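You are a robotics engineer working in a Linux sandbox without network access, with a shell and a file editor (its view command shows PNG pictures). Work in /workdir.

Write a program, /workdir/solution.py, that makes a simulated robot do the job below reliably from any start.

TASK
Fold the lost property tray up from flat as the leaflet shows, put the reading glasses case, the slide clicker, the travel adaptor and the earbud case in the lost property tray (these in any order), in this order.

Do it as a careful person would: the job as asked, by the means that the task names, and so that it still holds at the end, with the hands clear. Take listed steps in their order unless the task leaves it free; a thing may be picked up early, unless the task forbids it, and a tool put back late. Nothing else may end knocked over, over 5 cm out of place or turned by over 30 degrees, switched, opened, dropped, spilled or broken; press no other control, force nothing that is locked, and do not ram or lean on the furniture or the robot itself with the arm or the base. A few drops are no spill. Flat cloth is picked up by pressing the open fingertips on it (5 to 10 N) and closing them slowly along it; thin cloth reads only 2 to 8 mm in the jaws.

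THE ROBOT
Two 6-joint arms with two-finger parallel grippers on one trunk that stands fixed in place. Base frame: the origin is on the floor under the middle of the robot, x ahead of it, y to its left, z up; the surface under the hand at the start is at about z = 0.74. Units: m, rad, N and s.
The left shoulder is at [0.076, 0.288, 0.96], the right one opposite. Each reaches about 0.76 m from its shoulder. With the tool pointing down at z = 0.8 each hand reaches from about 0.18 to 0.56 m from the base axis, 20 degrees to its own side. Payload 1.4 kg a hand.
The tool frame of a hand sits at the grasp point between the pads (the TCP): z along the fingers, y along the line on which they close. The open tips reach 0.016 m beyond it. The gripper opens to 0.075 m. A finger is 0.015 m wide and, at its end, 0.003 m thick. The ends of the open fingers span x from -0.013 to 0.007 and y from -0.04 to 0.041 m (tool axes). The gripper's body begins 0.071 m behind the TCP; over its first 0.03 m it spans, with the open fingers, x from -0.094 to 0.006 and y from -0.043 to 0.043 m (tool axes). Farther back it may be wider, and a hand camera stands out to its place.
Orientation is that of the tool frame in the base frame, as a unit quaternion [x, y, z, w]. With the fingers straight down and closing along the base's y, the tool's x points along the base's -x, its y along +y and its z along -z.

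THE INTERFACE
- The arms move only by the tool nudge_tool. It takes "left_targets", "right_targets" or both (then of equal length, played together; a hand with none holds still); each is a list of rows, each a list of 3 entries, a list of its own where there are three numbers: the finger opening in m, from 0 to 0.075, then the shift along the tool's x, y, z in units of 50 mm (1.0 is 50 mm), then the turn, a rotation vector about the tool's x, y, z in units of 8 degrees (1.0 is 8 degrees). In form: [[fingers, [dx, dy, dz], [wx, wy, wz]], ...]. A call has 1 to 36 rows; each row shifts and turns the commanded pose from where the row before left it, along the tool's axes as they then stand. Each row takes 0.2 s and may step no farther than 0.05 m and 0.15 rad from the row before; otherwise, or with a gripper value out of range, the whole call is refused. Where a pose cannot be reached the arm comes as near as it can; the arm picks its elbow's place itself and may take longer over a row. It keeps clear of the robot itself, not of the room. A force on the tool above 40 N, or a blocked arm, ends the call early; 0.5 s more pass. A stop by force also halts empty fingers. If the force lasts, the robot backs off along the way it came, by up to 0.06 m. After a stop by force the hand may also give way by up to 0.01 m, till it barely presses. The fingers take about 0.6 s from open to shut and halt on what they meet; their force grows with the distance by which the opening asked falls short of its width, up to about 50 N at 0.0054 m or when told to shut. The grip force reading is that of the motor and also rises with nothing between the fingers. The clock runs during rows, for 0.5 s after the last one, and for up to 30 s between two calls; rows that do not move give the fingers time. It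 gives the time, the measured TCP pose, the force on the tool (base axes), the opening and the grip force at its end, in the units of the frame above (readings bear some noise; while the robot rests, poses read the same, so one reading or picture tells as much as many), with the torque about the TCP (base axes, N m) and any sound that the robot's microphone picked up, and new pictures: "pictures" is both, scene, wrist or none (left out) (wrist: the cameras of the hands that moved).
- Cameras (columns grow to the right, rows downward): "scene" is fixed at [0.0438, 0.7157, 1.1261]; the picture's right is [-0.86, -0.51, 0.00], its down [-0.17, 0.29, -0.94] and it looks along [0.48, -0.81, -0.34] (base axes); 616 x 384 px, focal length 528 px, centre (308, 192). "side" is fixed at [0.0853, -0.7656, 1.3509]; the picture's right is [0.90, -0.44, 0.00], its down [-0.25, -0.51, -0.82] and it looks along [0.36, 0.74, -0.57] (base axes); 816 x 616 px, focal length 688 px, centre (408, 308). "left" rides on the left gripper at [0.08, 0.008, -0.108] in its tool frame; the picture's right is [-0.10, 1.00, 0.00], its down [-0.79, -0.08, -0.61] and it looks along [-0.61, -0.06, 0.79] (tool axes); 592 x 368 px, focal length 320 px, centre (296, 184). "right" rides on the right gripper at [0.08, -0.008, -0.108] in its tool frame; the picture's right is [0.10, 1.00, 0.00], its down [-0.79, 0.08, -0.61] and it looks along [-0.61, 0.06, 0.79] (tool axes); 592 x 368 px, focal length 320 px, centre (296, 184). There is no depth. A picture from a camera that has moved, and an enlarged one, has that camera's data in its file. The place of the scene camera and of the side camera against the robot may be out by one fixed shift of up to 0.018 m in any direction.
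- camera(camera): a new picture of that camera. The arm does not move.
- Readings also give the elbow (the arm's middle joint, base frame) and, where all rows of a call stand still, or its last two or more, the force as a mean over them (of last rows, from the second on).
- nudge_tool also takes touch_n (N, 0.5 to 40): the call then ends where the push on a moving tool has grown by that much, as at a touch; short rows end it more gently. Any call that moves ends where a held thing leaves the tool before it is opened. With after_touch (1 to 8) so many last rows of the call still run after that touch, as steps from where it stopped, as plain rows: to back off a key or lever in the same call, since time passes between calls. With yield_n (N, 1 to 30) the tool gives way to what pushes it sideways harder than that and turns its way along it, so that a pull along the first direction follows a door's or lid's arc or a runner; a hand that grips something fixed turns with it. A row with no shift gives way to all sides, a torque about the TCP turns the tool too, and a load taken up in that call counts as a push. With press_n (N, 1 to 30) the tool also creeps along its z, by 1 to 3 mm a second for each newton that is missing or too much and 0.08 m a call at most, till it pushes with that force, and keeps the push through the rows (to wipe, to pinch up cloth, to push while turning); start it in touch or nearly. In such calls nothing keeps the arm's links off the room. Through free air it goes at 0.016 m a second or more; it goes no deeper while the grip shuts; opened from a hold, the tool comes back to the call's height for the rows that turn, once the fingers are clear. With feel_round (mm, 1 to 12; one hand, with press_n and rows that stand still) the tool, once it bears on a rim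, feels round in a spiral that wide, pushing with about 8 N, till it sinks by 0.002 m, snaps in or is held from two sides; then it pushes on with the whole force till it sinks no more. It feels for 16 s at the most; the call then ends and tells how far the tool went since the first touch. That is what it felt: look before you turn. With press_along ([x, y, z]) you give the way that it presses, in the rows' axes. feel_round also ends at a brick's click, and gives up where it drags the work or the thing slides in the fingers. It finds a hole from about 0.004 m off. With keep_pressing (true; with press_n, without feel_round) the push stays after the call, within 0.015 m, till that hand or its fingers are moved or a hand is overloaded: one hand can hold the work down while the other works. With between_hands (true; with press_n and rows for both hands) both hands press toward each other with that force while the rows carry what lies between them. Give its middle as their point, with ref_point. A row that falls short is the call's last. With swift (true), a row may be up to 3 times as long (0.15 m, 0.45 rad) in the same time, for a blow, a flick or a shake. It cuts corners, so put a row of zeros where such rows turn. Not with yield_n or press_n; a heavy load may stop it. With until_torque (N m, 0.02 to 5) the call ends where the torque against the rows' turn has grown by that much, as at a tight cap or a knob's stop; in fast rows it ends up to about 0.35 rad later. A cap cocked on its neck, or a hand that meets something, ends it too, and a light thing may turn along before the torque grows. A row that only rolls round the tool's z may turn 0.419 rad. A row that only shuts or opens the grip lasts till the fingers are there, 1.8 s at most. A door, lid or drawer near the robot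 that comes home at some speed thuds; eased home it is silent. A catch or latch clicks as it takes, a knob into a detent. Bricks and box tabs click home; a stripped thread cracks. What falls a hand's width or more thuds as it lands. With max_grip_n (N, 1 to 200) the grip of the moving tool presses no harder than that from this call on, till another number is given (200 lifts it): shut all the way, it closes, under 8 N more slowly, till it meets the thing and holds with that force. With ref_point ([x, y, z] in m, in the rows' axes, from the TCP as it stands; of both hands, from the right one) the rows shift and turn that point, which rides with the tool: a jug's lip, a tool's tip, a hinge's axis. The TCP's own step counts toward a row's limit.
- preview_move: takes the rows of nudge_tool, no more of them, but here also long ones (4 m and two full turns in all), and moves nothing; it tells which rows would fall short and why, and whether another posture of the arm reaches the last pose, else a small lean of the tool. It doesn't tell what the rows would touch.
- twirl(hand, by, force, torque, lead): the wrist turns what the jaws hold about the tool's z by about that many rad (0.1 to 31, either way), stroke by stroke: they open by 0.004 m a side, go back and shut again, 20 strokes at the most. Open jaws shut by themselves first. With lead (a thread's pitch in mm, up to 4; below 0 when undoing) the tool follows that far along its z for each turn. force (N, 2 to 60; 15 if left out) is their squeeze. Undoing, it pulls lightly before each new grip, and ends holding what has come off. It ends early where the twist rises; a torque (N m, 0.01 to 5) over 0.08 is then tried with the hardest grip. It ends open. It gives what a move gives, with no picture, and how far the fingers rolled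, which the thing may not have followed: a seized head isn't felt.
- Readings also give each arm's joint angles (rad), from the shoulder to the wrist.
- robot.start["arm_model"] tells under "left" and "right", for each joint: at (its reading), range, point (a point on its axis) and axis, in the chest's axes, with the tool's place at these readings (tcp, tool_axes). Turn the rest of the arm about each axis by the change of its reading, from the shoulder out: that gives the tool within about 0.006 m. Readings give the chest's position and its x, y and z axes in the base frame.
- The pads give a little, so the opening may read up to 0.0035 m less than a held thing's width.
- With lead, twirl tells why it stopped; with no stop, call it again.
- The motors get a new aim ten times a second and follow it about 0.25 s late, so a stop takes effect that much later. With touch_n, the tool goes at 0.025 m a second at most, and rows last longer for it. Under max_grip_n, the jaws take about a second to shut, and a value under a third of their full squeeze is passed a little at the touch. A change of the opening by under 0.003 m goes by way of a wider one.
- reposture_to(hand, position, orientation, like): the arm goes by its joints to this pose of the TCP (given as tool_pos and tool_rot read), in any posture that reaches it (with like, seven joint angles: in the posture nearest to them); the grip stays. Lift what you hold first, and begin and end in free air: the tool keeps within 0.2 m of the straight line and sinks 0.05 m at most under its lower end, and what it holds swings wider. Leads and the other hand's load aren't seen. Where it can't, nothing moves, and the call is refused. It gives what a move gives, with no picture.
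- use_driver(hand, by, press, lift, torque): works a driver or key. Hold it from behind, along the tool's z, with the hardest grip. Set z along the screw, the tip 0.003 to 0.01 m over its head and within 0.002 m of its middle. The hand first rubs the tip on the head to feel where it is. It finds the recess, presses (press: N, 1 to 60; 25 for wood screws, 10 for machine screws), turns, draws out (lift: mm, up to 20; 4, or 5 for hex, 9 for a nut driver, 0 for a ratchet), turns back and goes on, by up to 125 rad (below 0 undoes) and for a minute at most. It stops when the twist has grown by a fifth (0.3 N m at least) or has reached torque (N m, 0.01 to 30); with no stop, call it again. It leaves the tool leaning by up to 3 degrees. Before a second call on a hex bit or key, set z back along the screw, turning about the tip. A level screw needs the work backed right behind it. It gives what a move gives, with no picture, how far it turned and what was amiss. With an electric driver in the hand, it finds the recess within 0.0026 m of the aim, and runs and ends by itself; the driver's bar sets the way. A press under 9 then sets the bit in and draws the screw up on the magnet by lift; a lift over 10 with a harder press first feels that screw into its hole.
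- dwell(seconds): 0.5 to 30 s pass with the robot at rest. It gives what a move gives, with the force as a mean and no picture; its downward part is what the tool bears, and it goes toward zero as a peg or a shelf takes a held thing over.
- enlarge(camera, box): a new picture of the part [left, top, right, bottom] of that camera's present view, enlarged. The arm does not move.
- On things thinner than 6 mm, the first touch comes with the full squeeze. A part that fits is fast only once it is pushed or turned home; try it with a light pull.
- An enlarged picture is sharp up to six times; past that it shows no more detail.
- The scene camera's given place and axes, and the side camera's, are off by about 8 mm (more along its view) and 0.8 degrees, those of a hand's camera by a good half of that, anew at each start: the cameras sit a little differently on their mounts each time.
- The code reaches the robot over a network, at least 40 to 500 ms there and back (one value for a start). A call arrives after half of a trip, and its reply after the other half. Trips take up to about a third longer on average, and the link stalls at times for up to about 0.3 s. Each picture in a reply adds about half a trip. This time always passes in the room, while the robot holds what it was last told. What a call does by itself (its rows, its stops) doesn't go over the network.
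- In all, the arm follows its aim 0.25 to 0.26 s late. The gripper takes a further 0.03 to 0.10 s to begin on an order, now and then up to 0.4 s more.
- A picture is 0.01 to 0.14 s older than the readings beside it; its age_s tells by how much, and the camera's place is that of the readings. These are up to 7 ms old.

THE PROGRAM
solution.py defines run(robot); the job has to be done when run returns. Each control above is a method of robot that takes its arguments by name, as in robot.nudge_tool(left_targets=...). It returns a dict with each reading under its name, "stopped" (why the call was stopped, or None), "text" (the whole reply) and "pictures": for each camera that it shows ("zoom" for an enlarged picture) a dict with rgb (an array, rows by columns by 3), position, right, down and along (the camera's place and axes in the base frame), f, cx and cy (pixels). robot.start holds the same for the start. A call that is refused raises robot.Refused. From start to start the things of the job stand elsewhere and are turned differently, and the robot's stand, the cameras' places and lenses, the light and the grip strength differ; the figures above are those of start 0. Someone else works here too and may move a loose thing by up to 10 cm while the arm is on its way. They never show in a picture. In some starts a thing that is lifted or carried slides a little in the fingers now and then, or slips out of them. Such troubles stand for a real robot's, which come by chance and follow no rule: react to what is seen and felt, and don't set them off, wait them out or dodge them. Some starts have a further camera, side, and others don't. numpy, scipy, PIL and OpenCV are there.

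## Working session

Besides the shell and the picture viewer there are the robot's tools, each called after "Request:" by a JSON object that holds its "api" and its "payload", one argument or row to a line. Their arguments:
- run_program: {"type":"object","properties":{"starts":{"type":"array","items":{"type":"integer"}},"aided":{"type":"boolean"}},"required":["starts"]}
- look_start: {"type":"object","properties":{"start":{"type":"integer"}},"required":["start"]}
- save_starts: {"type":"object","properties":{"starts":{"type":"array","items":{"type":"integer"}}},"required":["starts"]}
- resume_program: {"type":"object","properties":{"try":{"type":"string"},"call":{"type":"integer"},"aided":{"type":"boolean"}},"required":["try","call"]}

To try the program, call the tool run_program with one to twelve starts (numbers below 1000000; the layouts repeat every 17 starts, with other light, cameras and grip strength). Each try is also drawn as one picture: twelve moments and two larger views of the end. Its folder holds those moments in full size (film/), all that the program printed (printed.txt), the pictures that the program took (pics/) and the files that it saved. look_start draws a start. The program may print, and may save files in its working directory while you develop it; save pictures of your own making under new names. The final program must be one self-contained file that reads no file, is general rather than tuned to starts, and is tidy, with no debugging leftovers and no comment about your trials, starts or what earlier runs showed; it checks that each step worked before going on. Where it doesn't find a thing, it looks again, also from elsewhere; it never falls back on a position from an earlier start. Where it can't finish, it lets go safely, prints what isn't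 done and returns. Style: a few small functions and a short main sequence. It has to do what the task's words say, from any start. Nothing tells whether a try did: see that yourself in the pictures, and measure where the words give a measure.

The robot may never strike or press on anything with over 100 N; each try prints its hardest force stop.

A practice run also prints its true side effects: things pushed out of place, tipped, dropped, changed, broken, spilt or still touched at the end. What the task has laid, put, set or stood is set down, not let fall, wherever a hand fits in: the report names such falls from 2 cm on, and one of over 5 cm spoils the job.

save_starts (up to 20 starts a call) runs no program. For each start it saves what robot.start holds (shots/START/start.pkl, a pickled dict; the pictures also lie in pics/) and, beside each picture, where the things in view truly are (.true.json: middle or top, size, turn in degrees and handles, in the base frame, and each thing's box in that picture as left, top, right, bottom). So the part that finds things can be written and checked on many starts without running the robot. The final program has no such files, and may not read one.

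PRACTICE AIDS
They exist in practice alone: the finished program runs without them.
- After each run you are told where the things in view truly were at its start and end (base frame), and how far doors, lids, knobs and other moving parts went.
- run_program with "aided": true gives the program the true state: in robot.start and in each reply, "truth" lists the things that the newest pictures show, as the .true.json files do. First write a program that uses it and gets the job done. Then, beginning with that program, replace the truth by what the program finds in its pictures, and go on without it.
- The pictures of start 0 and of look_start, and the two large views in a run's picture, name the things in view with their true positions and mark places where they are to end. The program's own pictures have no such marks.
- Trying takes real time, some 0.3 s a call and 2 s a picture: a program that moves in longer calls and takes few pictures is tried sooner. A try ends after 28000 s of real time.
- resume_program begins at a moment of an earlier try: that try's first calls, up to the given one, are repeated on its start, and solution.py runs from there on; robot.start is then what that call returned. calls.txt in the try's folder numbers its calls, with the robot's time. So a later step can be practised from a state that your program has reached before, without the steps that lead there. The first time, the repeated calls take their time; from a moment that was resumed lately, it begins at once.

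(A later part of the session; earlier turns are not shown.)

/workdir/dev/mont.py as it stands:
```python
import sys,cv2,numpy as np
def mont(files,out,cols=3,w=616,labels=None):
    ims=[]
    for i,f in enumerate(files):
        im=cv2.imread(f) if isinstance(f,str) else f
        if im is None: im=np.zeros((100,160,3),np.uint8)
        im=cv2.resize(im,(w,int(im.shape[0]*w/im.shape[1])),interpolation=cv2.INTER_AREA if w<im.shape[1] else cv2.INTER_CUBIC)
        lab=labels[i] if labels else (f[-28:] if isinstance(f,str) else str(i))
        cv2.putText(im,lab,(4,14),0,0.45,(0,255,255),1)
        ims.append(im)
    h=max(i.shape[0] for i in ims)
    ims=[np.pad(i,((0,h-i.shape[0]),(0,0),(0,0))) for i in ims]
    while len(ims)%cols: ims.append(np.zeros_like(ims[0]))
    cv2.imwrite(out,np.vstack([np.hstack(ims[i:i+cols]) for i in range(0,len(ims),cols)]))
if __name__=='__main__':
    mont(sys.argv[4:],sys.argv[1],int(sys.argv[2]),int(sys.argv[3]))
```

View /workdir/dev/m1.png

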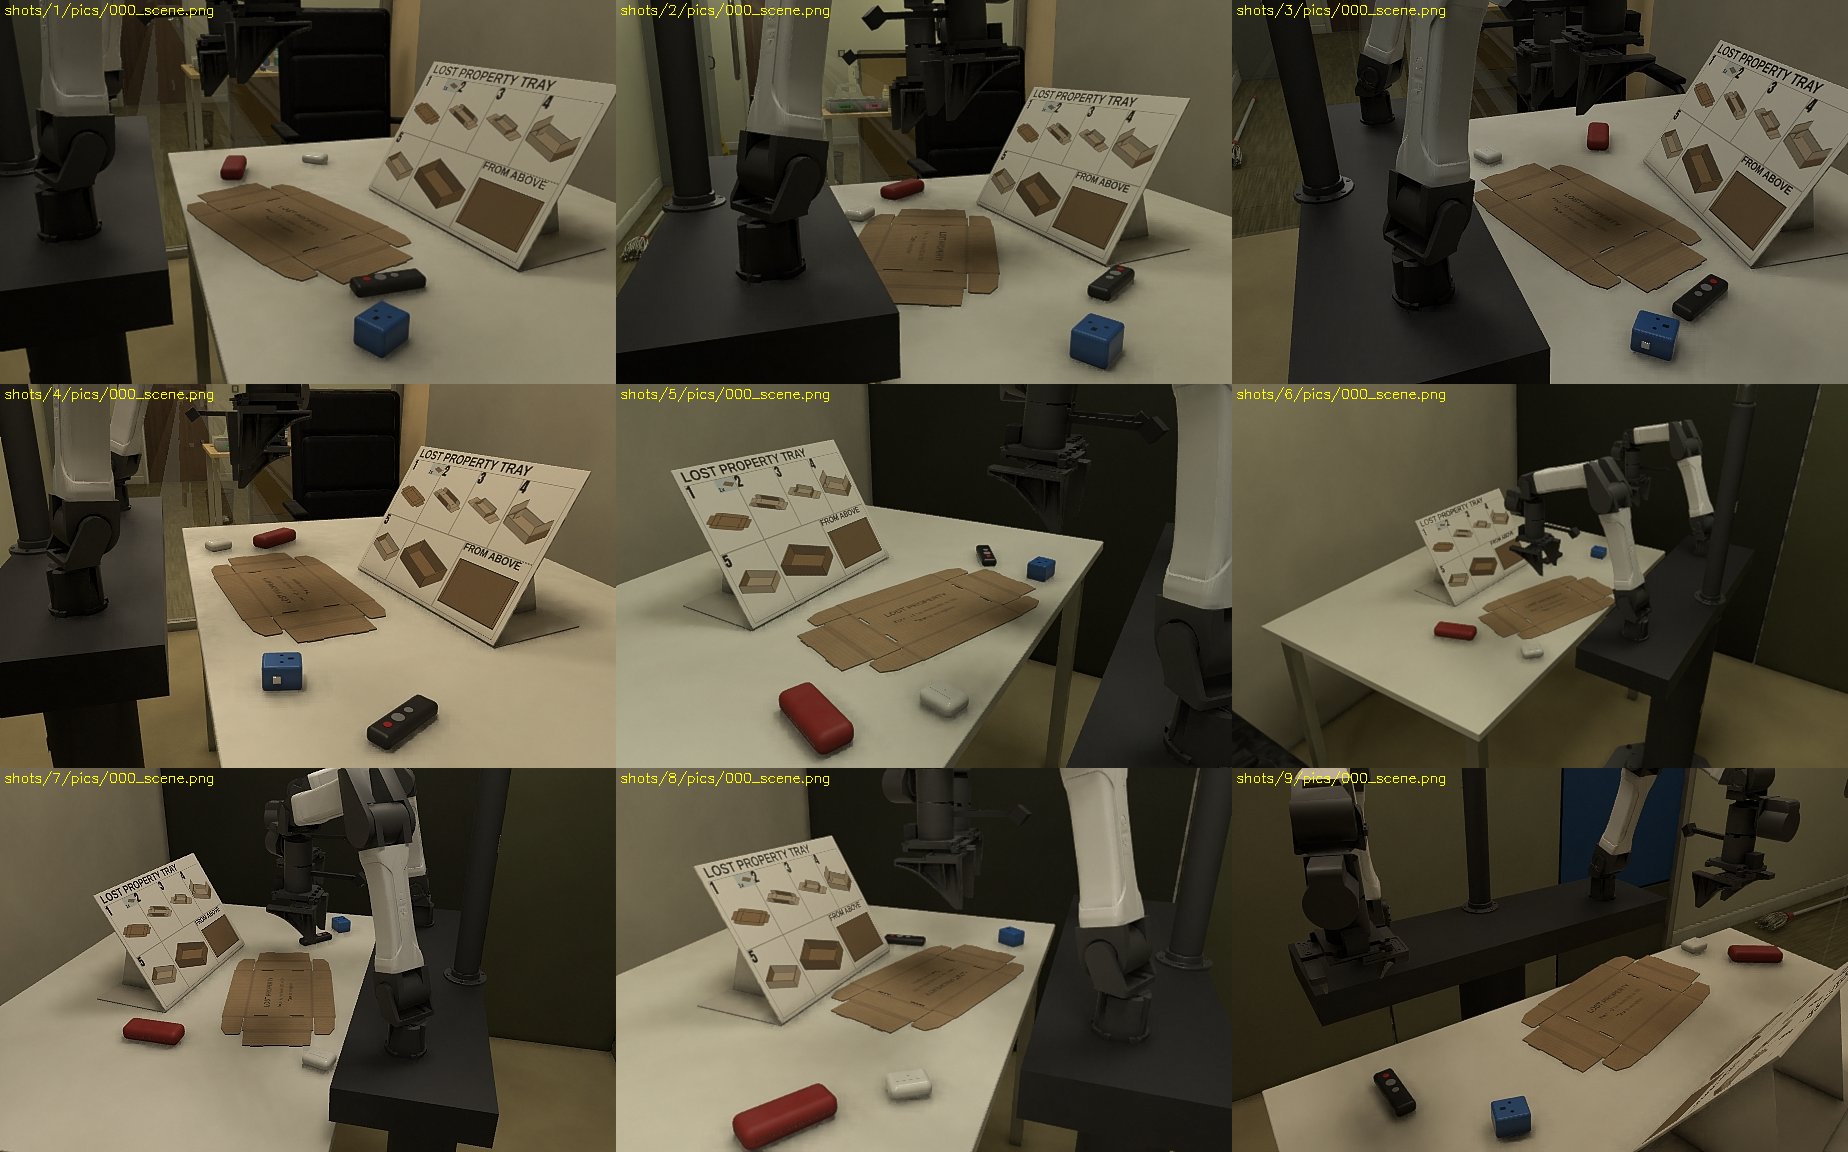

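Request:
{"api": "run_program", "payload": {
  "starts": [4],
  "aided": true
}}

```text
start 4: the program ran to its end; ended at 2 s after 7 calls; force stops 0; side effects: none; picture: runs/002_start4/film.png
truly, at the start (base frame, m): lost property tray middle [0.401, -0.001, 0.741], turned 97.0 degrees; reading glasses case middle [0.439, 0.33, 0.756], turned -54.0 degrees; lost property tray inside top [0.397, -0.002, 0.743], turned 97.0 degrees; slide clicker middle [0.426, -0.485, 0.75], turned 120.0 degrees; travel adaptor middle [0.309, -0.352, 0.759], turned -102.0 degrees; earbud case middle [0.292, 0.314, 0.752], turned 23.0 degrees; lost property tray right back ear middle [0.282, 0.14, 0.741], turned to 0.0 degrees (shut 90.0, open 0.0); lost property tray right outer wall middle [0.384, 0.148, 0.741], turned to 0.0 degrees (shut 90.0, open 0.0); lost property tray right wall top middle [0.38, 0.177, 0.741], turned to 0.0 degrees (shut 90.0, open 0.0); lost property tray right inner wall middle [0.377, 0.207, 0.741], turned to 0.0 degrees (shut 90.0, open 0.0); lost property tray back wall middle [0.299, -0.013, 0.741], turned to 0.0 degrees (shut 90.0, open 0.0); lost property tray right front ear middle [0.485, 0.164, 0.741], turned to 0.0 degrees (shut 90.0, open 0.0); lost property tray left back ear middle [0.318, -0.166, 0.741], turned to 0.0 degrees (shut 90.0, open 0.0); lost property tray front wall middle [0.504, 0.011, 0.741], turned to 0.0 degrees (shut 90.0, open 0.0); lost property tray left wall top middle [0.422, -0.18, 0.741], turned to 0.0 degrees (shut 90.0, open 0.0); lost property tray left outer wall middle [0.419, -0.15, 0.741], turned to 0.0 degrees (shut 90.0, open 0.0)
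truly, at the end (base frame, m): lost property tray middle [0.401, -0.001, 0.741], turned 97.0 degrees; reading glasses case middle [0.439, 0.33, 0.756], turned -54.0 degrees; lost property tray inside top [0.397, -0.002, 0.743], turned 97.0 degrees; slide clicker middle [0.426, -0.485, 0.75], turned 120.0 degrees; travel adaptor middle [0.309, -0.352, 0.759], turned -102.0 degrees; earbud case middle [0.292, 0.314, 0.752], turned 23.0 degrees; lost property tray right back ear middle [0.282, 0.14, 0.741], turned to 0.0 degrees (shut 90.0, open 0.0); lost property tray right outer wall middle [0.384, 0.148, 0.741], turned to 0.0 degrees (shut 90.0, open 0.0); lost property tray right wall top middle [0.38, 0.177, 0.741], turned to 0.0 degrees (shut 90.0, open 0.0); lost property tray right inner wall middle [0.377, 0.207, 0.741], turned to 0.0 degrees (shut 90.0, open 0.0); lost property tray back wall middle [0.299, -0.013, 0.741], turned to 0.0 degrees (shut 90.0, open 0.0); lost property tray right front ear middle [0.485, 0.164, 0.741], turned to 0.0 degrees (shut 90.0, open 0.0); lost property tray front wall middle [0.504, 0.011, 0.741], turned to 0.0 degrees (shut 90.0, open 0.0); lost property tray left back ear middle [0.318, -0.166, 0.741], turned to 0.0 degrees (shut 90.0, open 0.0); lost property tray left wall top middle [0.422, -0.18, 0.741], turned to 0.0 degrees (shut 90.0, open 0.0); lost property tray left outer wall middle [0.419, -0.15, 0.741], turned to 0.0 degrees (shut 90.0, open 0.0)
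truly, parts that move: lost property tray right back ear turns from 90 (shut) to 0 (open) degrees: 0 at the start, 0 to 0 on the way, 0 at the end; lost property tray right outer wall turns from 90 (shut) to 0 (open) degrees: 0 at the start, 0 to 0 on the way, 0 at the end; lost property tray right wall top turns from 90 (shut) to 0 (open) degrees: 0 at the start, 0 to 0 on the way, 0 at the end; lost property tray right inner wall turns from 90 (shut) to 0 (open) degrees: 0 at the start, 0 to 0 on the way, 0 at the end; lost property tray back wall turns from 90 (shut) to 0 (open) degrees: 0 at the start, 0 to 0 on the way, 0 at the end; lost property tray right front ear turns from 90 (shut) to 0 (open) degrees: 0 at the start, 0 to 0 on the way, 0 at the end; lost property tray left back ear turns from 90 (shut) to 0 (open) degrees: 0 at the start, 0 to 0 on the way, 0 at the end; lost property tray front wall turns from 90 (shut) to 0 (open) degrees: 0 at the start, 0 to 0 on the way, 0 at the end
485, 0.75], 'size': [0.034, 0.105, 0.02], 'yaw': 120.0, 'tilt': 0, 'foot_top_z': [0.74, 0.76]}, {'name': 'travel adaptor', 'centre': [0.309, -0.352, 0.759], 'size': [0.044, 0.054, 0.038], 'yaw': -102.0, 'tilt': 0, 'foot_top_z': [0.74, 0.778]}, {'name': 'earbud case', 'centre': [0.292, 0.314, 0.752], 'size': [0.06, 0.046, 0.024], 'yaw': 23.0, 'tilt': 0, 'foot_top_z': [0.74, 0.764]}, {'name': 'lost property tray right back ear', 'centre': [0.282, 0.14, 0.741], 'handles': [[0.283, 0.171, 0.741]], 'moves': 'turns', 'axis': [0.99, 0.12, 0.0], 'pivot': [0.284, 0.106, 0.741], 'now': 0.0, 'shut_open': [90.0, 0.0]}, {'name': 'lost property tray right outer wall', 'centre': [0.384, 0.148, 0.741], 'moves': 'turns', 'axis': [0.99, 0.12, 0.0], 'pivot': [0.387, 0.121, 0.741], 'now': 0.0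, 'shut_open': [90.0, 0.0]}, {'name': 'lost property tray right wall top', 'centre': [0.38, 0.177, 0.741], 'moves': 'turns', 'axis': [0.99, 0.12, 0.0], 'pivot': [0.381, 0.174, 0.741], 'now': 0.0, 'shut_open': [90.0, 0.0]}, {'name': 'lost property tray right inner wall', 'centre': [0.377, 0.207, 0.741], 'handles': [[0.375, 0.225, 0.741]], 'moves': 'turns', 'axis': [0.99, 0.12, 0.0], 'pivot': [0.38, 0.181, 0.741], 'now': 0.0, 'shut_open': [90.0, 0.0]}, {'name': 'lost property tray back wall', 'centre': [0.299, -0.013, 0.741], 'moves': 'turns', 'axis': [-0.12, 0.99, 0.0], 'pivot': [0.325, -0.01, 0.741], 'now': 0.0, 'shut_open': [90.0, 0.0]}, {'name': 'lost property tray right front ear', 'centre': [0.485, 0.164, 0.741], 'handles': [[0.477, 0.193, 0.741]], 'moves': 'turns', 'axis': [0.99, 0.12, 0.0], 'pivot': [0.49, 0.13, 0.741], 'now': 0.0, 'shut_open': [90.0, 0.0]}, {'name': 'lost property tray front wall', 'centre': [0.504, 0.011, 0.741], 'moves': 'turns', 'axis': [0.12, -0.99, 0.0], 'pivot': [0.477, 0.008, 0.741], 'now': 0.0, 'shut_open': [90.0, 0.0]}, {'name': 'lost property tray left back ear', 'centre': [0.318, -0.166, 0.741], 'handles': [[0.326, -0.196, 0.741]], 'moves': 'turns', 'axis': [-0.99, -0.12, 0.0], 'pivot': [0.312, -0.132, 0.741], 'now': 0.0, 'shut_open': [90.0, 0.0]}, {'name': 'lost property tray left wall top', 'centre': [0.422, -0.18, 0.741], 'moves': 'turns', 'axis': [-0.99, -0.12, 0.0], 'pivot': [0.422, -0.176, 0.741], 'now': 0.0, 'shut_open': [90.0, 0.0]}, {'name': 'lost property tray left outer wall', 'centre': [0.419, -0.15, 0.741], 'moves': 'turns', 'axis': [-0.99, -0.12, 0.0], 'pivot': [0.416, -0.124, 0.741], 'now': 0.0, 'shut_open': [90.0, 0.0]}], 'pictures': {}}
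```

```bash
cd /workdir; ls -R runs/002_start4; cat runs/002_start4/calls.txt; cut -c1-900 runs/002_start4/printed.txt | head -70;  python3 dev/mont.py dev/m1.png 2 800 runs/002_start4/z*.png
```

```text
runs/002_start4:
calls.txt
film
film.png
pics
printed.txt
solution.py
z0.png
z1.png
z2.png
z3.png
z4.png

runs/002_start4/film:
00_0s.png
01_0s.png
02_0s.png
03_0s.png
04_0s.png
05_0s.png
06_2s.png
07_2s.png
08_2s.png
09_2s.png
10_2s.png
11_2s.png

runs/002_start4/pics:
000_left.json
000_left.png
000_right.json
000_right.png
000_scene.json
000_scene.png
000_side.json
000_side.png
001_zoom.json
001_zoom.png
002_zoom.json
002_zoom.png
003_zoom.json
003_zoom.png
004_zoom.json
004_zoom.png
005_zoom.json
005_zoom.png
1 0.1 s enlarge
2 0.4 s enlarge
3 0.6 s enlarge
4 0.9 s enlarge
5 1.2 s enlarge
6 1.4 s preview_move
7 2.2 s nudge_tool
['Refused', 'start']
3.69 times; it has an f, cx and cy of its own
{'position': array([ 0.1772, -0.9663,  1.1079]), 'right': array([ 0.9627, -0.2704,  0.    ]), 'down': array([-0.0878, -0.3127, -0.9458]), 'along': array([ 0.2558,  0.9105, -0.3248]), 'f': 1925.0, 'cx': -197.8, 'cy': 502.2, 'age_s': 0.04} (384, 616, 3)
3.10 times; it has an f, cx and cy of its own
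{'position': array([ 0.1772, -0.9663,  1.1079]), 'right': array([ 0.9627, -0.2704,  0.    ]), 'down': array([-0.0878, -0.3127, -0.9458]), 'along': array([ 0.2558,  0.9105, -0.3248]), 'f': 1614.5, 'cx': -337.8, 'cy': 421.2, 'age_s': 0.022} (384, 616, 3)
3.84 times; it has an f, cx and cy of its own
{'position': array([ 0.1772, -0.9663,  1.1079]), 'right': array([ 0.9627, -0.2704,  0.    ]), 'down': array([-0.0878, -0.3127, -0.9458]), 'along': array([ 0.2558,  0.9105, -0.3248]), 'f': 2002.0, 'cx': -112.5, 'cy': 238.1, 'age_s': 0.016} (384, 616, 3)
3.34 times; it has an f, cx and cy of its own
{'position': array([ 0.1772, -0.9663,  1.1079]), 'right': array([ 0.9627, -0.2704,  0.    ]), 'down': array([-0.0878, -0.3127, -0.9458]), 'along': array([ 0.2558,  0.9105, -0.3248]), 'f': 1740.9, 'cx': -316.4, 'cy': 140.2, 'age_s': 0.021} (384, 616, 3)
3.08 times; it has an f, cx and cy of its own
{'position': array([ 0.1772, -0.9663,  1.1079]), 'right': array([ 0.9627, -0.2704,  0.    ]), 'down': array([-0.0878, -0.3127, -0.9458]), 'along': array([ 0.2558,  0.9105, -0.3248]), 'f': 1605.8, 'cx': 332.6, 'cy': 121.2, 'age_s': 0.025} (384, 616, 3)
{'stopped': None, 'text': "left hand would fall short: row 2 (row 2: the arm can't take that pose from this posture; short by 0.211 m and 0.0 rad; no clear posture reaches the last pose from here)", 'left hand would fall short': "row 2 (row 2: the arm can't take that pose from this posture; short by 0.211 m and 0.0 rad; no clear posture reaches the last pose from here)", 'truth': [{'name': 'lost property tray', 'centre': [0.401, -0.001, 0.741], 'size': [0.246, 0.153, 0.003], 'yaw': 97.0, 'tilt': 0, 'foot_top_z': [0.74, 0.743]}, {'name': 'reading glasses case', 'centre': [0.439, 0.33, 0.756], 'size': [0.052, 0.125, 0.032], 'yaw': -54.0, 'tilt':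 0, 'foot_top_z': [0.74, 0.772]}, {'name': 'lost property tray inside', 'top': [0.397, -0.002, 0.743], 'size': [0.202, 0.126], 'yaw': 97.0}, {'name': 'slide clicker', 'centre': [0.426, -0.485, 0.75], 'size': [0.034, 0.105, 0.02], 'yaw': 120.0, 'tilt
{'stopped': None, 'text': "time_s: 2.2\nleft_tool_pos: [0.3186, 0.1076, 0.9305]\nleft_tool_rot: [-0.001, 1.0, -0.001, 0.006]\nleft_wrist_force: [4.0, -3.2, 2.0]\nleft_wrist_torque: [0.06, 0.06, -0.02]\nleft_finger_gap: 0.0748\nleft_grip_force: 0.0\nleft_joint angles: [0.569, 0.335, 0.0, 1.628, 1.168, 1.576, 0.571]\nleft_elbow: [0.1478, 0.2426, 1.2102]\nright_tool_pos: [0.2819, -0.1796, 1.0269]\nright_tool_rot: [0.001, 1.0, 0.004, 0.001]\nright_wrist_force: [0.5, 0.0, -0.1]\nright_wrist_torque: [0.03, 0.01, 0.01]\nright_finger_gap: 0.075\nright_grip_force: 0.1\nright_joint angles: [0.422, 0.086, 0.0, 1.548, 1.503, 1.566, 0.424]\nright_elbow: [0.0977, -0.2831, 1.2238]\nleft joints allow a turn about the tool's z of: [2.793, -1.396]\nchest position: [-0.0, -0.0001, 0.9599]\nchest axes: [[1.0, 0.0, 0.0], [0.0, 1.0, 0.0], [0.0, 0.0, 1.0]]", 'time_s': 2.2, 'left_tool_pos': [0.3186, 0.1076, 0.9
```

View /workdir/dev/m1.png

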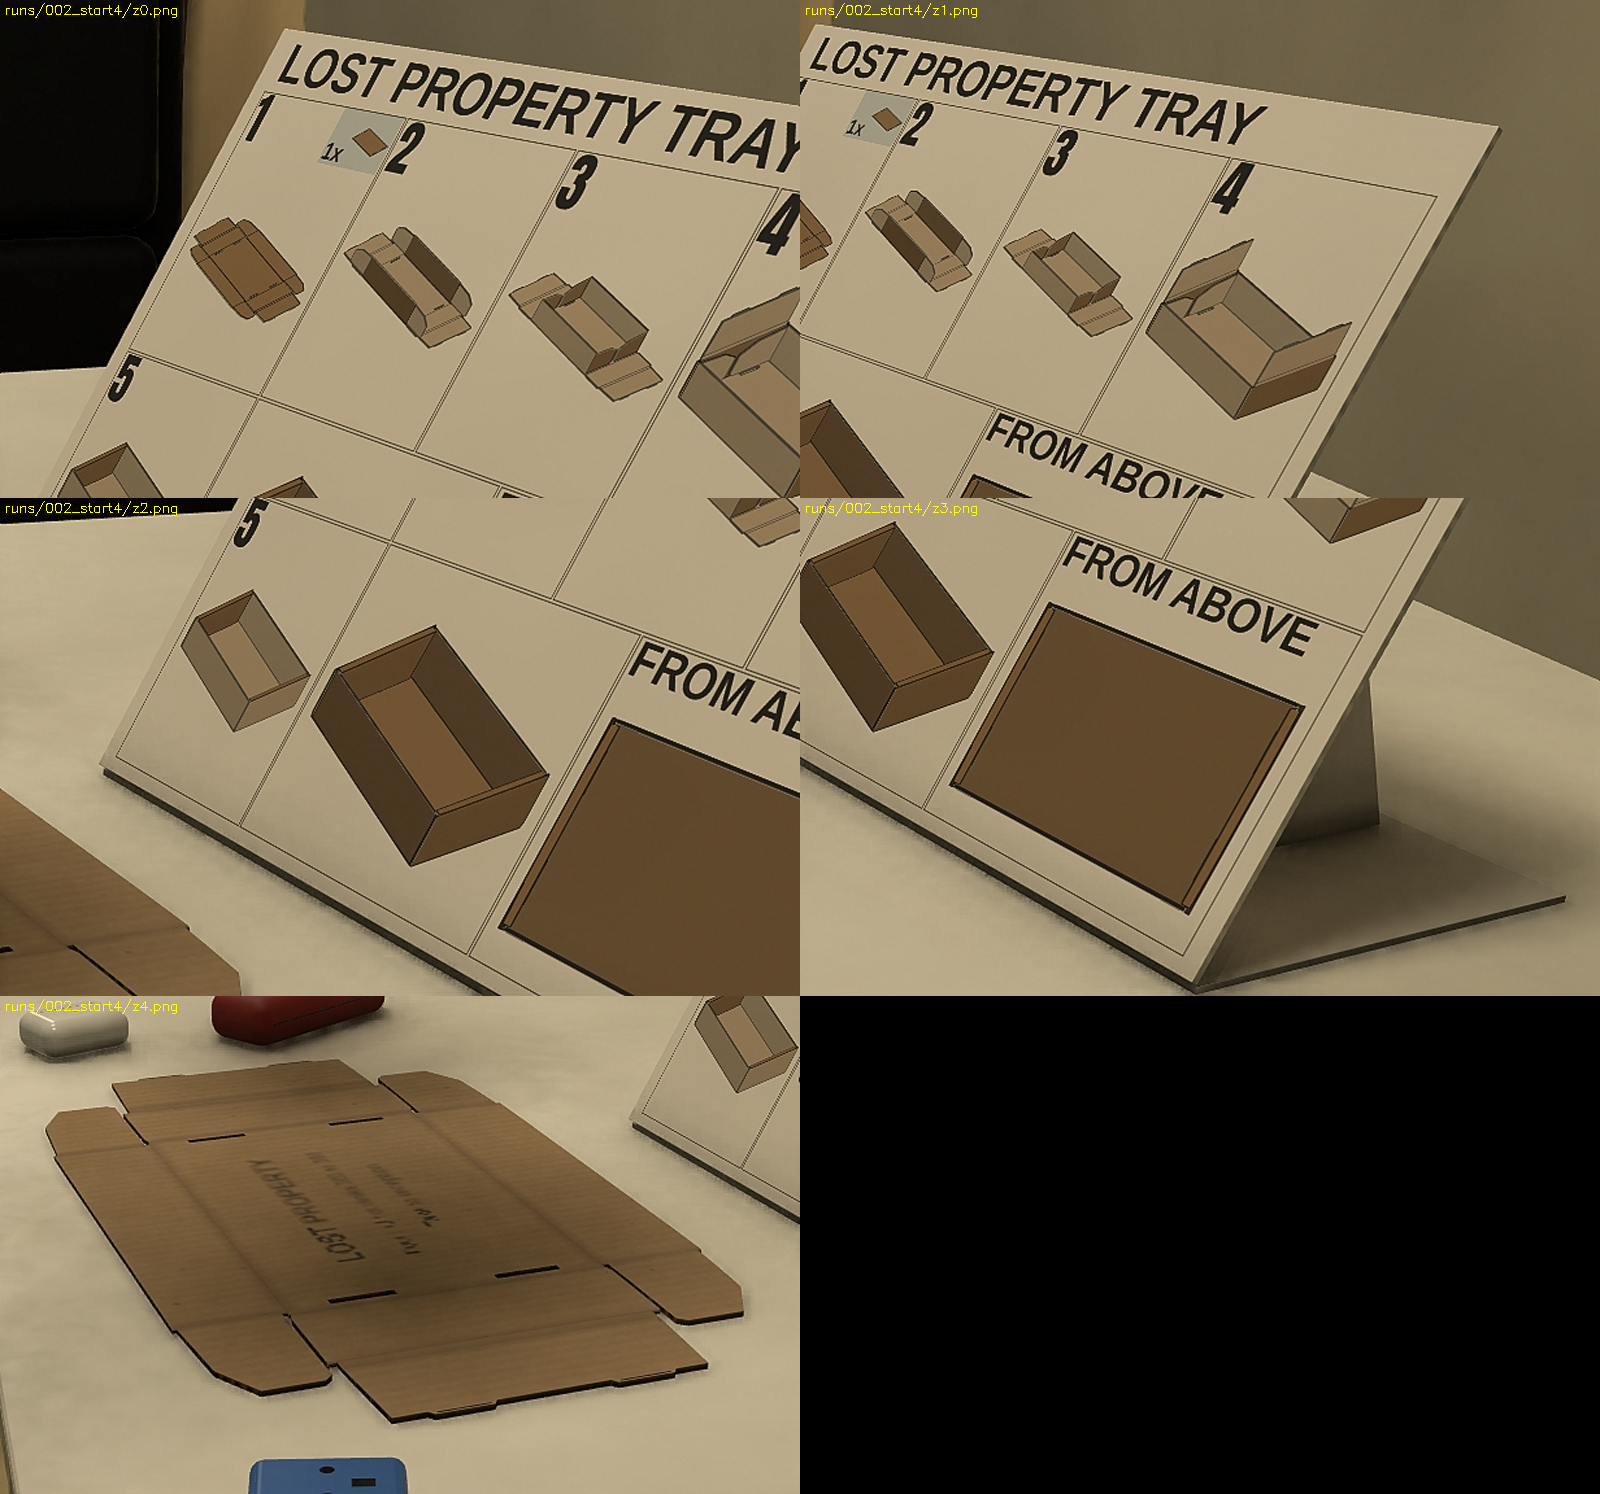

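```bash
cd /workdir; cat > dev/lib0.py <<'E'
import numpy as np, cv2, pickle
from scipy.spatial.transform import Rotation as Rot
from PIL import Image
np.set_printoptions(precision=4,suppress=True,linewidth=160)
def rv(v): return Rot.from_rotvec(v).as_matrix()
def Rz(a): return rv([0,0,np.radians(a)])
def Ry(a): return rv([0,np.radians(a),0])
def Rx(a): return rv([np.radians(a),0,0])
DOWN=np.diag([-1.,1,-1])
class Rig:
    def __init__(s,robot):
        s.robot=robot; s.r=robot.start; s.cmd={}; s.gap={}; s.truth={}
        for h in('left','right'):
            s.cmd[h]=s.pose(h); s.gap[h]=min(0.075,s.r[h+'_finger_gap'])
        s.note(s.r)
    def note(s,r):
        for t in r.get('truth',[]): s.truth[t['name'].replace('lost property tray','').strip() or 'tray']=t
    def pose(s,h): return np.array(s.r[h+'_tool_pos']),Rot.from_quat(s.r[h+'_tool_rot']).as_matrix()
    def force(s,h): return np.array(s.r[h+'_wrist_force'])
    def rows(s,h,ways,step,ang):
        p,R=s.cmd[h]; g=s.gap[h]; out=[]
        for (q,Q,gg) in ways:
            q=p if q is None else np.array(q,float); Q=R if Q is None else Q; gg=g if gg is None else gg
            w=Rot.from_matrix(R.T@Q).as_rotvec()
            n=max(1,int(np.ceil(max(np.linalg.norm(q-p)/step,np.linalg.norm(w)/ang)-1e-9)))
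            d=(q-p)/n
            for i in range(n):
                out.append([float(g+(gg-g)*(i+1)/n),list(map(float,R.T@d/0.05)),list(map(float,w/n/np.radians(8)))])
                R=R@rv(w/n)
            p,R,g=q,Q,gg
        return out,(p,R),g
    def go(s,left=None,right=None,step=0.03,ang=0.12,hold=0,**kw):
        T={}
        for h,w in(('left',left),('right',right)):
            if w is None: continue
            if isinstance(w,tuple): w=[w]
            T[h],s.cmd[h],s.gap[h]=s.rows(h,w,step,ang)
        n=max(map(len,T.values()))+hold
        for h in T: T[h]+=[[float(s.gap[h]),[0,0,0],[0,0,0]]]*(n-len(T[h]))
        for i in range(0,n,36):
            s.r=s.robot.nudge_tool(**{h+'_targets':T[h][i:i+36] for h in T},**kw); s.note(s.r)
            if s.r['stopped']: print('STOP',s.r['stopped']); break
        return s.r
    def show(s,h,tag=''):
        p,R=s.pose(h); q,Q=s.cmd[h]
        print(tag,h,'t',s.r['time_s'],'p',p,'err mm',((p-q)*1000).round(1),'rot',np.degrees(Rot.from_matrix(R@Q.T).as_rotvec()).round(1),'F',s.force(h),'gap',s.r[h+'_finger_gap'],s.r[h+'_grip_force'])
    def angles(s):
        return ' '.join(f"{''.join(w[0] for w in k.split())}={t['now']:.0f}" for k,t in sorted(s.truth.items()) if 'now' in t)
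    def zoom(s,cam,P,half,name):
        c=s.robot.start['pictures'][cam]; d=np.array(P)-c['position']; z=d@c['along']
        u=c['cx']+c['f']*(d@c['right'])/z; v=c['cy']+c['f']*(d@c['down'])/z; w=half*c['f']/z; hh=w*c['rgb'].shape[0]/c['rgb'].shape[1]
        H,W=c['rgb'].shape[:2]
        r=s.robot.enlarge(camera=cam,box=[int(max(0,u-w)),int(max(0,v-hh)),int(min(W,u+w)),int(min(H,v+hh))]); s.note(r)
        Image.fromarray(r['pictures']['zoom']['rgb']).save(name+'.png'); return r['pictures']['zoom']
E
cat > dev/e1.py <<'E'
def run(robot):
    g=Rig(robot)
    g.go(left=([0.35,0.25,0.95],DOWN,0.075),right=([0.40,-0.33,0.85],DOWN,0.075)); g.show('right'); g.show('left')
    for i in range(3):
        g.go(right=(None,None,None)); g.show('right','still')
    for i in range(4):
        g.go(right=(g.cmd['right'][0]+[0.002,0,0],None,None)); g.show('right','dx2')
    for i in range(4):
        g.go(right=(g.cmd['right'][0]+[0,0,0.002],None,None)); g.show('right','dz2')
    for i in range(4):
        g.go(right=(g.cmd['right'][0]+[0,0.002,0],None,None)); g.show('right','dy2')
    for k,(a,gap) in enumerate([(-17,0.075),(-17+90,0.075),(-17+90,0.0),(-17-90,0.04)]):
        g.go(right=([0.40,-0.33,0.85],Rz(a)@DOWN,gap),hold=3); g.show('right')
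        g.zoom('scene',[0.41,-0.33,0.92],0.2,f'z{k}')
    g.go(right=([0.40,-0.33,0.78],DOWN,0.0),hold=3); g.show('right')
    r=g.go(right=([0.40,-0.33,0.73],DOWN,0.0),touch_n=3,step=0.005); g.show('right','touch')
    print(r['text'])
    for i in range(3):
        g.go(right=(None,None,None)); g.show('right','still')
    g.zoom('scene',[0.40,-0.33,0.77],0.08,f'z4')
    for i in range(5):
        g.go(right=(g.cmd['right'][0]+[0,0,-0.003],None,None),hold=2); g.show('right','dz-3')
    r=g.go(right=(g.cmd['right'][0]+[0,0,0.05],None,None),pictures='wrist'); g.show('right','up')
    Image.fromarray(r['pictures']['right']['rgb']).save('z5.png')
E
cat dev/lib0.py dev/e1.py > solution.py
```

```text
(no output)
```

Request:
{"api": "run_program", "payload": {
  "starts": [4],
  "aided": true
}}

```text
start 4: the program ran to its end; ended at 46 s after 36 calls; force stops 0; side effects: none; picture: runs/003_start4/film.png
truly, at the start (base frame, m): lost property tray middle [0.401, -0.001, 0.741], turned 97.0 degrees; reading glasses case middle [0.439, 0.33, 0.756], turned -54.0 degrees; lost property tray inside top [0.397, -0.002, 0.743], turned 97.0 degrees; slide clicker middle [0.426, -0.485, 0.75], turned 120.0 degrees; travel adaptor middle [0.309, -0.352, 0.759], turned -102.0 degrees; earbud case middle [0.292, 0.314, 0.752], turned 23.0 degrees; lost property tray right back ear middle [0.282, 0.14, 0.741], turned to 0.0 degrees (shut 90.0, open 0.0); lost property tray right outer wall middle [0.384, 0.148, 0.741], turned to 0.0 degrees (shut 90.0, open 0.0); lost property tray right wall top middle [0.38, 0.177, 0.741], turned to 0.0 degrees (shut 90.0, open 0.0); lost property tray right inner wall middle [0.377, 0.207, 0.741], turned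 to 0.0 degrees (shut 90.0, open 0.0); lost property tray back wall middle [0.299, -0.013, 0.741], turned to 0.0 degrees (shut 90.0, open 0.0); lost property tray right front ear middle [0.485, 0.164, 0.741], turned to 0.0 degrees (shut 90.0, open 0.0); lost property tray left back ear middle [0.318, -0.166, 0.741], turned to 0.0 degrees (shut 90.0, open 0.0); lost property tray front wall middle [0.504, 0.011, 0.741], turned to 0.0 degrees (shut 90.0, open 0.0); lost property tray left wall top middle [0.422, -0.18, 0.741], turned to 0.0 degrees (shut 90.0, open 0.0); lost property tray left outer wall middle [0.419, -0.15, 0.741], turned to 0.0 degrees (shut 90.0, open 0.0)
truly, at the end (base frame, m): lost property tray middle [0.401, -0.001, 0.741], turned 97.0 degrees; reading glasses case middle [0.439, 0.33, 0.756], turned -54.0 degrees; lost property tray inside top [0.397, -0.002, 0.743], turned 97.0 degrees; slide clicker middle [0.426, -0.485, 0.75], turned 120.0 degrees; travel adaptor middle [0.309, -0.352, 0.759], turned -102.0 degrees; earbud case middle [0.292, 0.314, 0.752], turned 23.0 degrees; lost property tray left inner wall middle [0.426, -0.209, 0.741], turned to 0.0 degrees (shut 90.0, open 0.0); lost property tray left wall top middle [0.422, -0.18, 0.741], turned to 0.0 degrees (shut 90.0, open 0.0); lost property tray left outer wall middle [0.419, -0.15, 0.741], turned to 0.0 degrees (shut 90.0, open 0.0); lost property tray left back ear middle [0.318, -0.166, 0.741], turned to 0.0 degrees (shut 90.0, open 0.0); lost property tray right inner wall middle [0.377, 0.207, 0.741], turned to 0.0 degrees (shut 90.0, open 0.0); lost property tray right wall top middle [0.38, 0.177, 0.741], turned to 0.0 degrees (shut 90.0, open 0.0); lost property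 tray left front ear middle [0.521, -0.143, 0.741], turned to 0.0 degrees (shut 90.0, open 0.0); lost property tray right outer wall middle [0.384, 0.148, 0.741], turned to 0.0 degrees (shut 90.0, open 0.0); lost property tray right back ear middle [0.282, 0.14, 0.741], turned to 0.0 degrees (shut 90.0, open 0.0); lost property tray right front ear middle [0.485, 0.164, 0.741], turned to 0.0 degrees (shut 90.0, open 0.0)
truly, parts that move: lost property tray right back ear turns from 90 (shut) to 0 (open) degrees: 0 at the start, 0 to 0 on the way, 0 at the end; lost property tray right outer wall turns from 90 (shut) to 0 (open) degrees: 0 at the start, 0 to 0 on the way, 0 at the end; lost property tray right wall top turns from 90 (shut) to 0 (open) degrees: 0 at the start, 0 to 0 on the way, 0 at the end; lost property tray right inner wall turns from 90 (shut) to 0 (open) degrees: 0 at the start, 0 to 0 on the way, 0 at the end; lost property tray back wall turns from 90 (shut) to 0 (open) degrees: 0 at the start, 0 to 0 on the way, 0 at the end; lost property tray right front ear turns from 90 (shut) to 0 (open) degrees: 0 at the start, 0 to 0 on the way, 0 at the end; lost property tray left back ear turns from 90 (shut) to 0 (open) degrees: 0 at the start, 0 to 0 on the way, 0 at the end; lost property tray front wall turns from 90 (shut) to 0 (open) degrees: 0 at the start, 0 to 0 on the way, 0 at the end
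[ 0.4008 -0.3314  0.7824] err mm [ 0.8 -1.4  2.4] rot [-0.1 -0.3 -0.5] F [0.3 0.4 0.1] gap 0.0001 45.7
STOP stopped in row 2 (right hand): the force on the tool changed by as much as was asked; the commanded pose now lies on the row's line, as far along as the tool got
touch right t 36.0 p [ 0.3986 -0.3315  0.7811] err mm [-1.4 -1.5 51.1] rot [-0.2  0.1 -0.3] F [-6.8 -0.4  1. ] gap 0.0001 46.0
time_s: 36.0
left_tool_pos: [0.3462, 0.2509, 0.9498]
left_tool_rot: [-0.001, 1.0, 0.004, -0.002]
left_wrist_force: [-0.4, -1.3, -0.8]
left_wrist_torque: [0.02, -0.02, 0.02]
left_finger_gap: 0.0748
left_grip_force: 0.2
left_joint angles: [0.152, 0.246, 0.0, 1.67, 1.23, 1.58, 0.154]
left_elbow: [0.1408, 0.2876, 1.2172]
right_tool_pos: [0.3986, -0.3315, 0.7811]
right_tool_rot: [0.003, 1.0, -0.002, -0.001]
right_wrist_force: [-6.8, -0.4, 1.0]
right_wrist_torque: [0.07, -0.1, -0.09]
right_finger_gap: 0.0001
right_grip_force: 46.0
right_joint angles: [-0.08, 0.653, 0.0, 1.787, 0.703, 1.574, -0.075]
right_elbow: [0.239, -0.3141, 1.1699]
right joints allow a turn about the tool's z of: [2.094, -1.92]
chest position: [-0.0, -0.0001, 0.9599]
chest axes: [[1.0, 0.0, 0.0], [0.0, 1.0, 0.0], [0.0, 0.0, 1.0]]
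stopped in row 2 (right hand): the force on the tool changed by as much as was asked; the commanded pose now lies on the row's line, as far along as the tool got
still right t 36.8 p [ 0.3995 -0.3313  0.781 ] err mm [-0.5 -1.3 51. ] rot [-0.1  0.  -0.5] F [-1.8 -1.5  0.8] gap 0.0001 46.3
still right t 37.6 p [ 0.3995 -0.3313  0.781 ] err mm [-0.5 -1.3 51. ] rot [-0.1  0.  -0.5] F [-0.9  0.3  0. ] gap 0.0001 45.9
still right t 38.4 p [ 0.3995 -0.3312  0.781 ] err mm [-0.5 -1.2 51. ] rot [-0.1  0.  -0.5] F [-1.1  0.6 -1.1] gap 0.0001 46.1
dz-3 right t 39.9 p [ 0.3995 -0.3304  0.7808] err mm [-0.5 -0.4 53.8] rot [-0.1 -0.1 -0.2] F [-1.4 -0.8  0.6] gap 0.0001 46.0
dz-3 right t 41.1 p [ 0.4012 -0.3304  0.7788] err mm [ 1.2 -0.4 54.8] rot [-0.1 -0.3 -0.3] F [-0.4  0.8  0.9] gap 0.0001 46.1
dz-3 right t 42.3 p [ 0.4016 -0.3298  0.7757] err mm [ 1.6  0.2 54.7] rot [-0.1 -0.3 -0.2] F [-1.1  0.3  0.9] gap 0.0001 45.9
dz-3 right t 43.5 p [ 0.4016 -0.3299  0.7728] err mm [ 1.6  0.1 54.8] rot [-0.1 -0.3 -0.2] F [-0.9  0.5  0.9] gap 0.0001 46.3
dz-3 right t 44.8 p [ 0.402  -0.3301  0.7696] err mm [ 2.  -0.1 54.6] rot [-0.1 -0.3 -0.2] F [-0.1 -0.1  1.2] gap 0.0001 46.0
up right t 45.8 p [ 0.3998 -0.3297  0.8152] err mm [-0.2  0.3 50.2] rot [-0.1  0.  -0.2] F [ 0.  -1.3 -3.4] gap 0.0001 46.5
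```

```bash
cd /workdir; head -19 runs/003_start4/printed.txt | cut -c1-150;  python3 dev/mont.py dev/m1.png 3 616 runs/003_start4/z*.png
```

```text
 right t 2.4 p [ 0.3995 -0.3315  0.8539] err mm [-0.5 -1.5  3.9] rot [-0.3  0.1 -0.2] F [-2.5  1.2  1.6] gap 0.075 0.1
 left t 2.4 p [0.3464 0.2507 0.9497] err mm [-3.6  0.7 -0.3] rot [0.5 0.2 0.1] F [ 0.9 -1.  -0.2] gap 0.0748 0.0
still right t 3.2 p [ 0.3994 -0.3314  0.8541] err mm [-0.6 -1.4  4.1] rot [-0.3  0.1 -0.3] F [-2.5  0.5  0.4] gap 0.075 0.1
still right t 4.0 p [ 0.3994 -0.3314  0.8541] err mm [-0.6 -1.4  4.1] rot [-0.3  0.1 -0.3] F [-2.2  0.2 -0.9] gap 0.075 0.1
still right t 4.9 p [ 0.3994 -0.3314  0.8541] err mm [-0.6 -1.4  4.1] rot [-0.3  0.1 -0.3] F [-1.9  0.8  1.3] gap 0.075 0.1
dx2 right t 5.7 p [ 0.401  -0.3316  0.8531] err mm [-1.  -1.6  3.1] rot [-0.3  0.1 -0.2] F [-2.6  1.5 -0.4] gap 0.075 0.1
dx2 right t 6.5 p [ 0.4019 -0.3312  0.852 ] err mm [-2.1 -1.2  2. ] rot [-0.3  0.1 -0.2] F [-2.4  0.2  1.7] gap 0.075 0.0
dx2 right t 7.4 p [ 0.4054 -0.332   0.8512] err mm [-0.6 -2.   1.2] rot [-0.3  0.  -0.2] F [1.7 1.3 0.5] gap 0.075 0.1
dx2 right t 8.2 p [ 0.4071 -0.3316  0.8511] err mm [-0.9 -1.6  1.1] rot [-0.3 -0.1 -0.2] F [-1.9  0.2  1.1] gap 0.075 0.1
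dz2 right t 9.1 p [ 0.4086 -0.3317  0.853 ] err mm [ 0.6 -1.7  1. ] rot [-0.3 -0.3 -0.2] F [-2.5  0.2  0.2] gap 0.075 0.1
dz2 right t 9.9 p [ 0.4077 -0.3315  0.8534] err mm [-0.3 -1.5 -0.6] rot [-0.3 -0.1 -0.1] F [-1.7  0.2 -0.7] gap 0.075 0.1
dz2 right t 10.7 p [ 0.4073 -0.332   0.8547] err mm [-0.7 -2.  -1.3] rot [-0.3  0.1 -0.2] F [ 5.4 -0.2 -0.5] gap 0.075 0.0
dz2 right t 11.5 p [ 0.4073 -0.3305  0.8554] err mm [-0.7 -0.5 -2.6] rot [-0.2  0.2  0. ] F [ 0.3 -0.8  0.3] gap 0.075 0.1
dy2 right t 12.3 p [ 0.407  -0.33    0.8557] err mm [-1.  -2.  -2.3] rot [-0.2  0.3 -0.1] F [ 0.6 -0.4 -0.4] gap 0.075 0.2
dy2 right t 13.2 p [ 0.4072 -0.3284  0.8557] err mm [-0.8 -2.4 -2.3] rot [-0.2  0.3 -0.1] F [-0.7  0.  -0.6] gap 0.075 0.1
dy2 right t 14.0 p [ 0.4073 -0.327   0.8559] err mm [-0.7 -3.  -2.1] rot [-0.2  0.3 -0.1] F [-6.1 -1.1 -0.8] gap 0.075 0.1
dy2 right t 14.8 p [ 0.4069 -0.3253  0.8562] err mm [-1.1 -3.3 -1.8] rot [-0.2  0.3 -0.1] F [-2.9 -0.6 -0.4] gap 0.075 0.1
 right t 16.6 p [ 0.3987 -0.3307  0.8491] err mm [-1.3 -0.7 -0.9] rot [-0.   0.7  0.3] F [ 2.2 -0.5  0.4] gap 0.075 0.1
 right t 20.9 p [ 0.3993 -0.3296  0.8489] err mm [-0.7  0.4 -1.1] rot [-0.   0.3 -0.5] F [3.5 0.4 0.2] gap 0.075 0.0
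```

View /workdir/dev/m1.png

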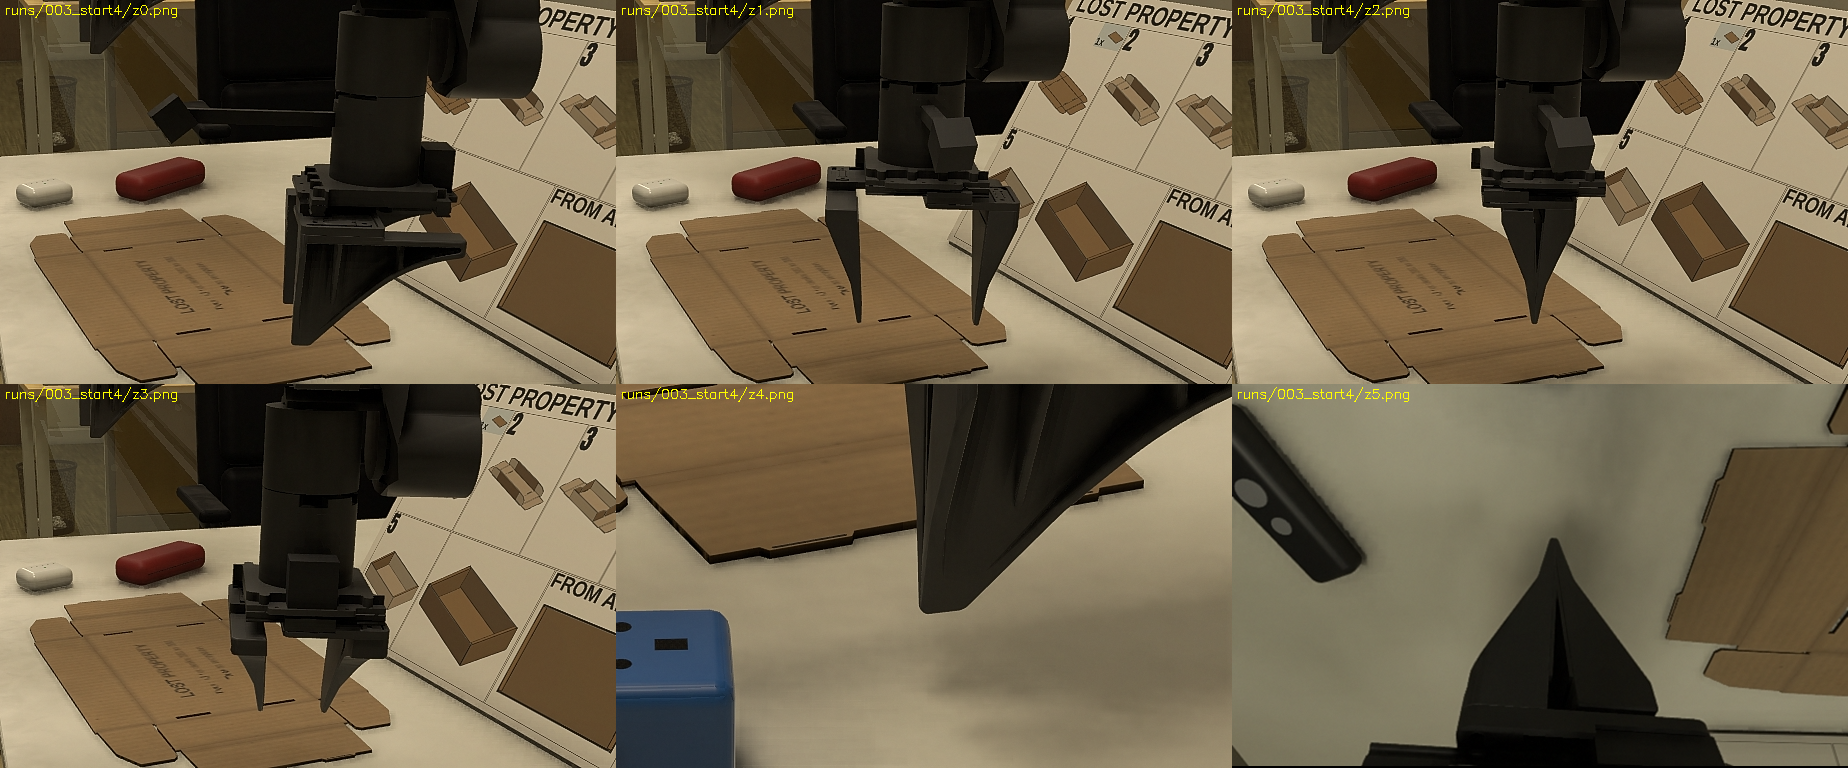

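```bash
cd /workdir; cat > dev/dims.py <<'E'
import json,glob,pickle,numpy as np,collections
np.set_printoptions(precision=4,suppress=True)
D=collections.defaultdict(list)
for s in range(17):
    T={}
    for f in glob.glob(f'shots/{s}/pics/*.true.json'):
        for t in json.load(open(f))['things']: T[t['name']]=t
    c=np.array(T['lost property tray']['centre']); a=np.radians(T['lost property tray']['yaw'])
    R=np.array([[np.cos(a),-np.sin(a),0],[np.sin(a),np.cos(a),0],[0,0,1]])
    for n,t in T.items():
        if 'pivot' in t:
            for k in('pivot','centre'): D[n,k].append(R.T@(np.array(t[k])-c))
            if 'handles' in t: D[n,'h'].append(R.T@(np.array(t['handles'][0])-c))
for k in sorted(D): print(k[0][19:],k[1],np.mean(D[k],0),len(D[k]))
E
python3 dev/dims.py
cat > dev/kin.py <<'E'
import numpy as np,pickle
from scipy.spatial.transform import Rotation as Rot
from scipy.optimize import least_squares
S=pickle.load(open('/workdir/shots/0/start.pkl','rb'))
J=[0,1,3,4,5,6]
def rv(v): return Rot.from_rotvec(v).as_matrix()
def fk(h,q,pts=False):
    m=S['arm_model'][h]; R=np.eye(3); t=np.zeros(3); P=[];A=[]
    for k,j in enumerate(J):
        a=np.array(m['axis'][j]); p=np.array(m['point'][j]); P.append(R@p+t+[0,0,0.96]); A.append(R@a)
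        r=rv(a/np.linalg.norm(a)*(q[k]-m['at'][j])); t=R@(p-r@p)+t; R=R@r
    out=R@np.array(m['tcp'])+t+[0,0,0.96],R@np.array(m['tool_axes']).T
    return (*out,np.array(P),np.array(A)) if pts else out
def ik(h,p,R,q0=None):
    m=S['arm_model'][h]; lo,hi=np.array(m['range'])[J].T
    q0=np.array(m['at'])[J] if q0 is None else q0
    def f(q):
        a,B=fk(h,q); return np.r_[a-p,0.2*Rot.from_matrix(B@R.T).as_rotvec()]
    r=least_squares(f,np.clip(q0,lo+1e-3,hi-1e-3),bounds=(lo,hi))
    return r.x,np.linalg.norm(r.fun),np.minimum(r.x-lo,hi-r.x).min()
if __name__=='__main__':
    np.set_printoptions(precision=3,suppress=True)
    print(fk('right',[-0.08,0.653,1.787,0.703,1.574,-0.075]))
E
python3 dev/kin.py
python3 dev/mont.py dev/m1.png 3 616 $(for i in 2 6 7 11 12 13 14 15 16; do echo shots/$i/pics/000_side.png; done)
```

```text
back wall centre [-0.0002  0.1032  0.    ] 12
back wall pivot [0.0001 0.0766 0.    ] 12
front wall centre [ 0.0002 -0.1029  0.    ] 16
front wall pivot [ 0.0002 -0.0764  0.    ] 16
left back ear centre [-0.1543  0.1019  0.    ] 13
left back ear h [-0.1845  0.0978  0.    ] 13
left back ear pivot [-0.1199  0.1039  0.    ] 13
left front ear centre [-0.1541 -0.1018  0.    ] 15
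left front ear h [-0.1843 -0.0977  0.    ] 15
left front ear pivot [-0.1198 -0.1036  0.    ] 15
left inner wall centre [-0.2092  0.0001  0.    ] 14
left inner wall h [-0.2273  0.0001  0.    ] 14
left inner wall pivot [-0.183  -0.0001  0.    ] 14
left outer wall centre [-0.15    0.0001  0.    ] 16
left outer wall pivot [-0.1233  0.0001  0.    ] 16
left wall top centre [-0.1799  0.      0.    ] 16
left wall top pivot [-0.1762  0.0001  0.    ] 16
right back ear centre [0.1543 0.1021 0.    ] 10
right back ear h [0.1844 0.0982 0.    ] 10
right back ear pivot [0.1198 0.104  0.    ] 10
right front ear centre [ 0.1545 -0.1016  0.    ] 13
right front ear h [ 0.1846 -0.0973  0.    ] 13
right front ear pivot [ 0.1199 -0.1035  0.    ] 13
right inner wall centre [0.2092 0.0005 0.    ] 11
right inner wall h [0.2275 0.0003 0.    ] 11
right inner wall pivot [0.1832 0.0005 0.    ] 11
right outer wall centre [0.1501 0.0003 0.    ] 17
right outer wall pivot [0.1233 0.0003 0.    ] 17
right wall top centre [0.18   0.0004 0.    ] 17
right wall top pivot [0.1763 0.0003 0.    ] 17
(array([ 0.399, -0.331,  0.781]), array([[-1.   ,  0.005, -0.002],
       [ 0.005,  1.   , -0.003],
       [ 0.002, -0.003, -1.   ]]))
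```

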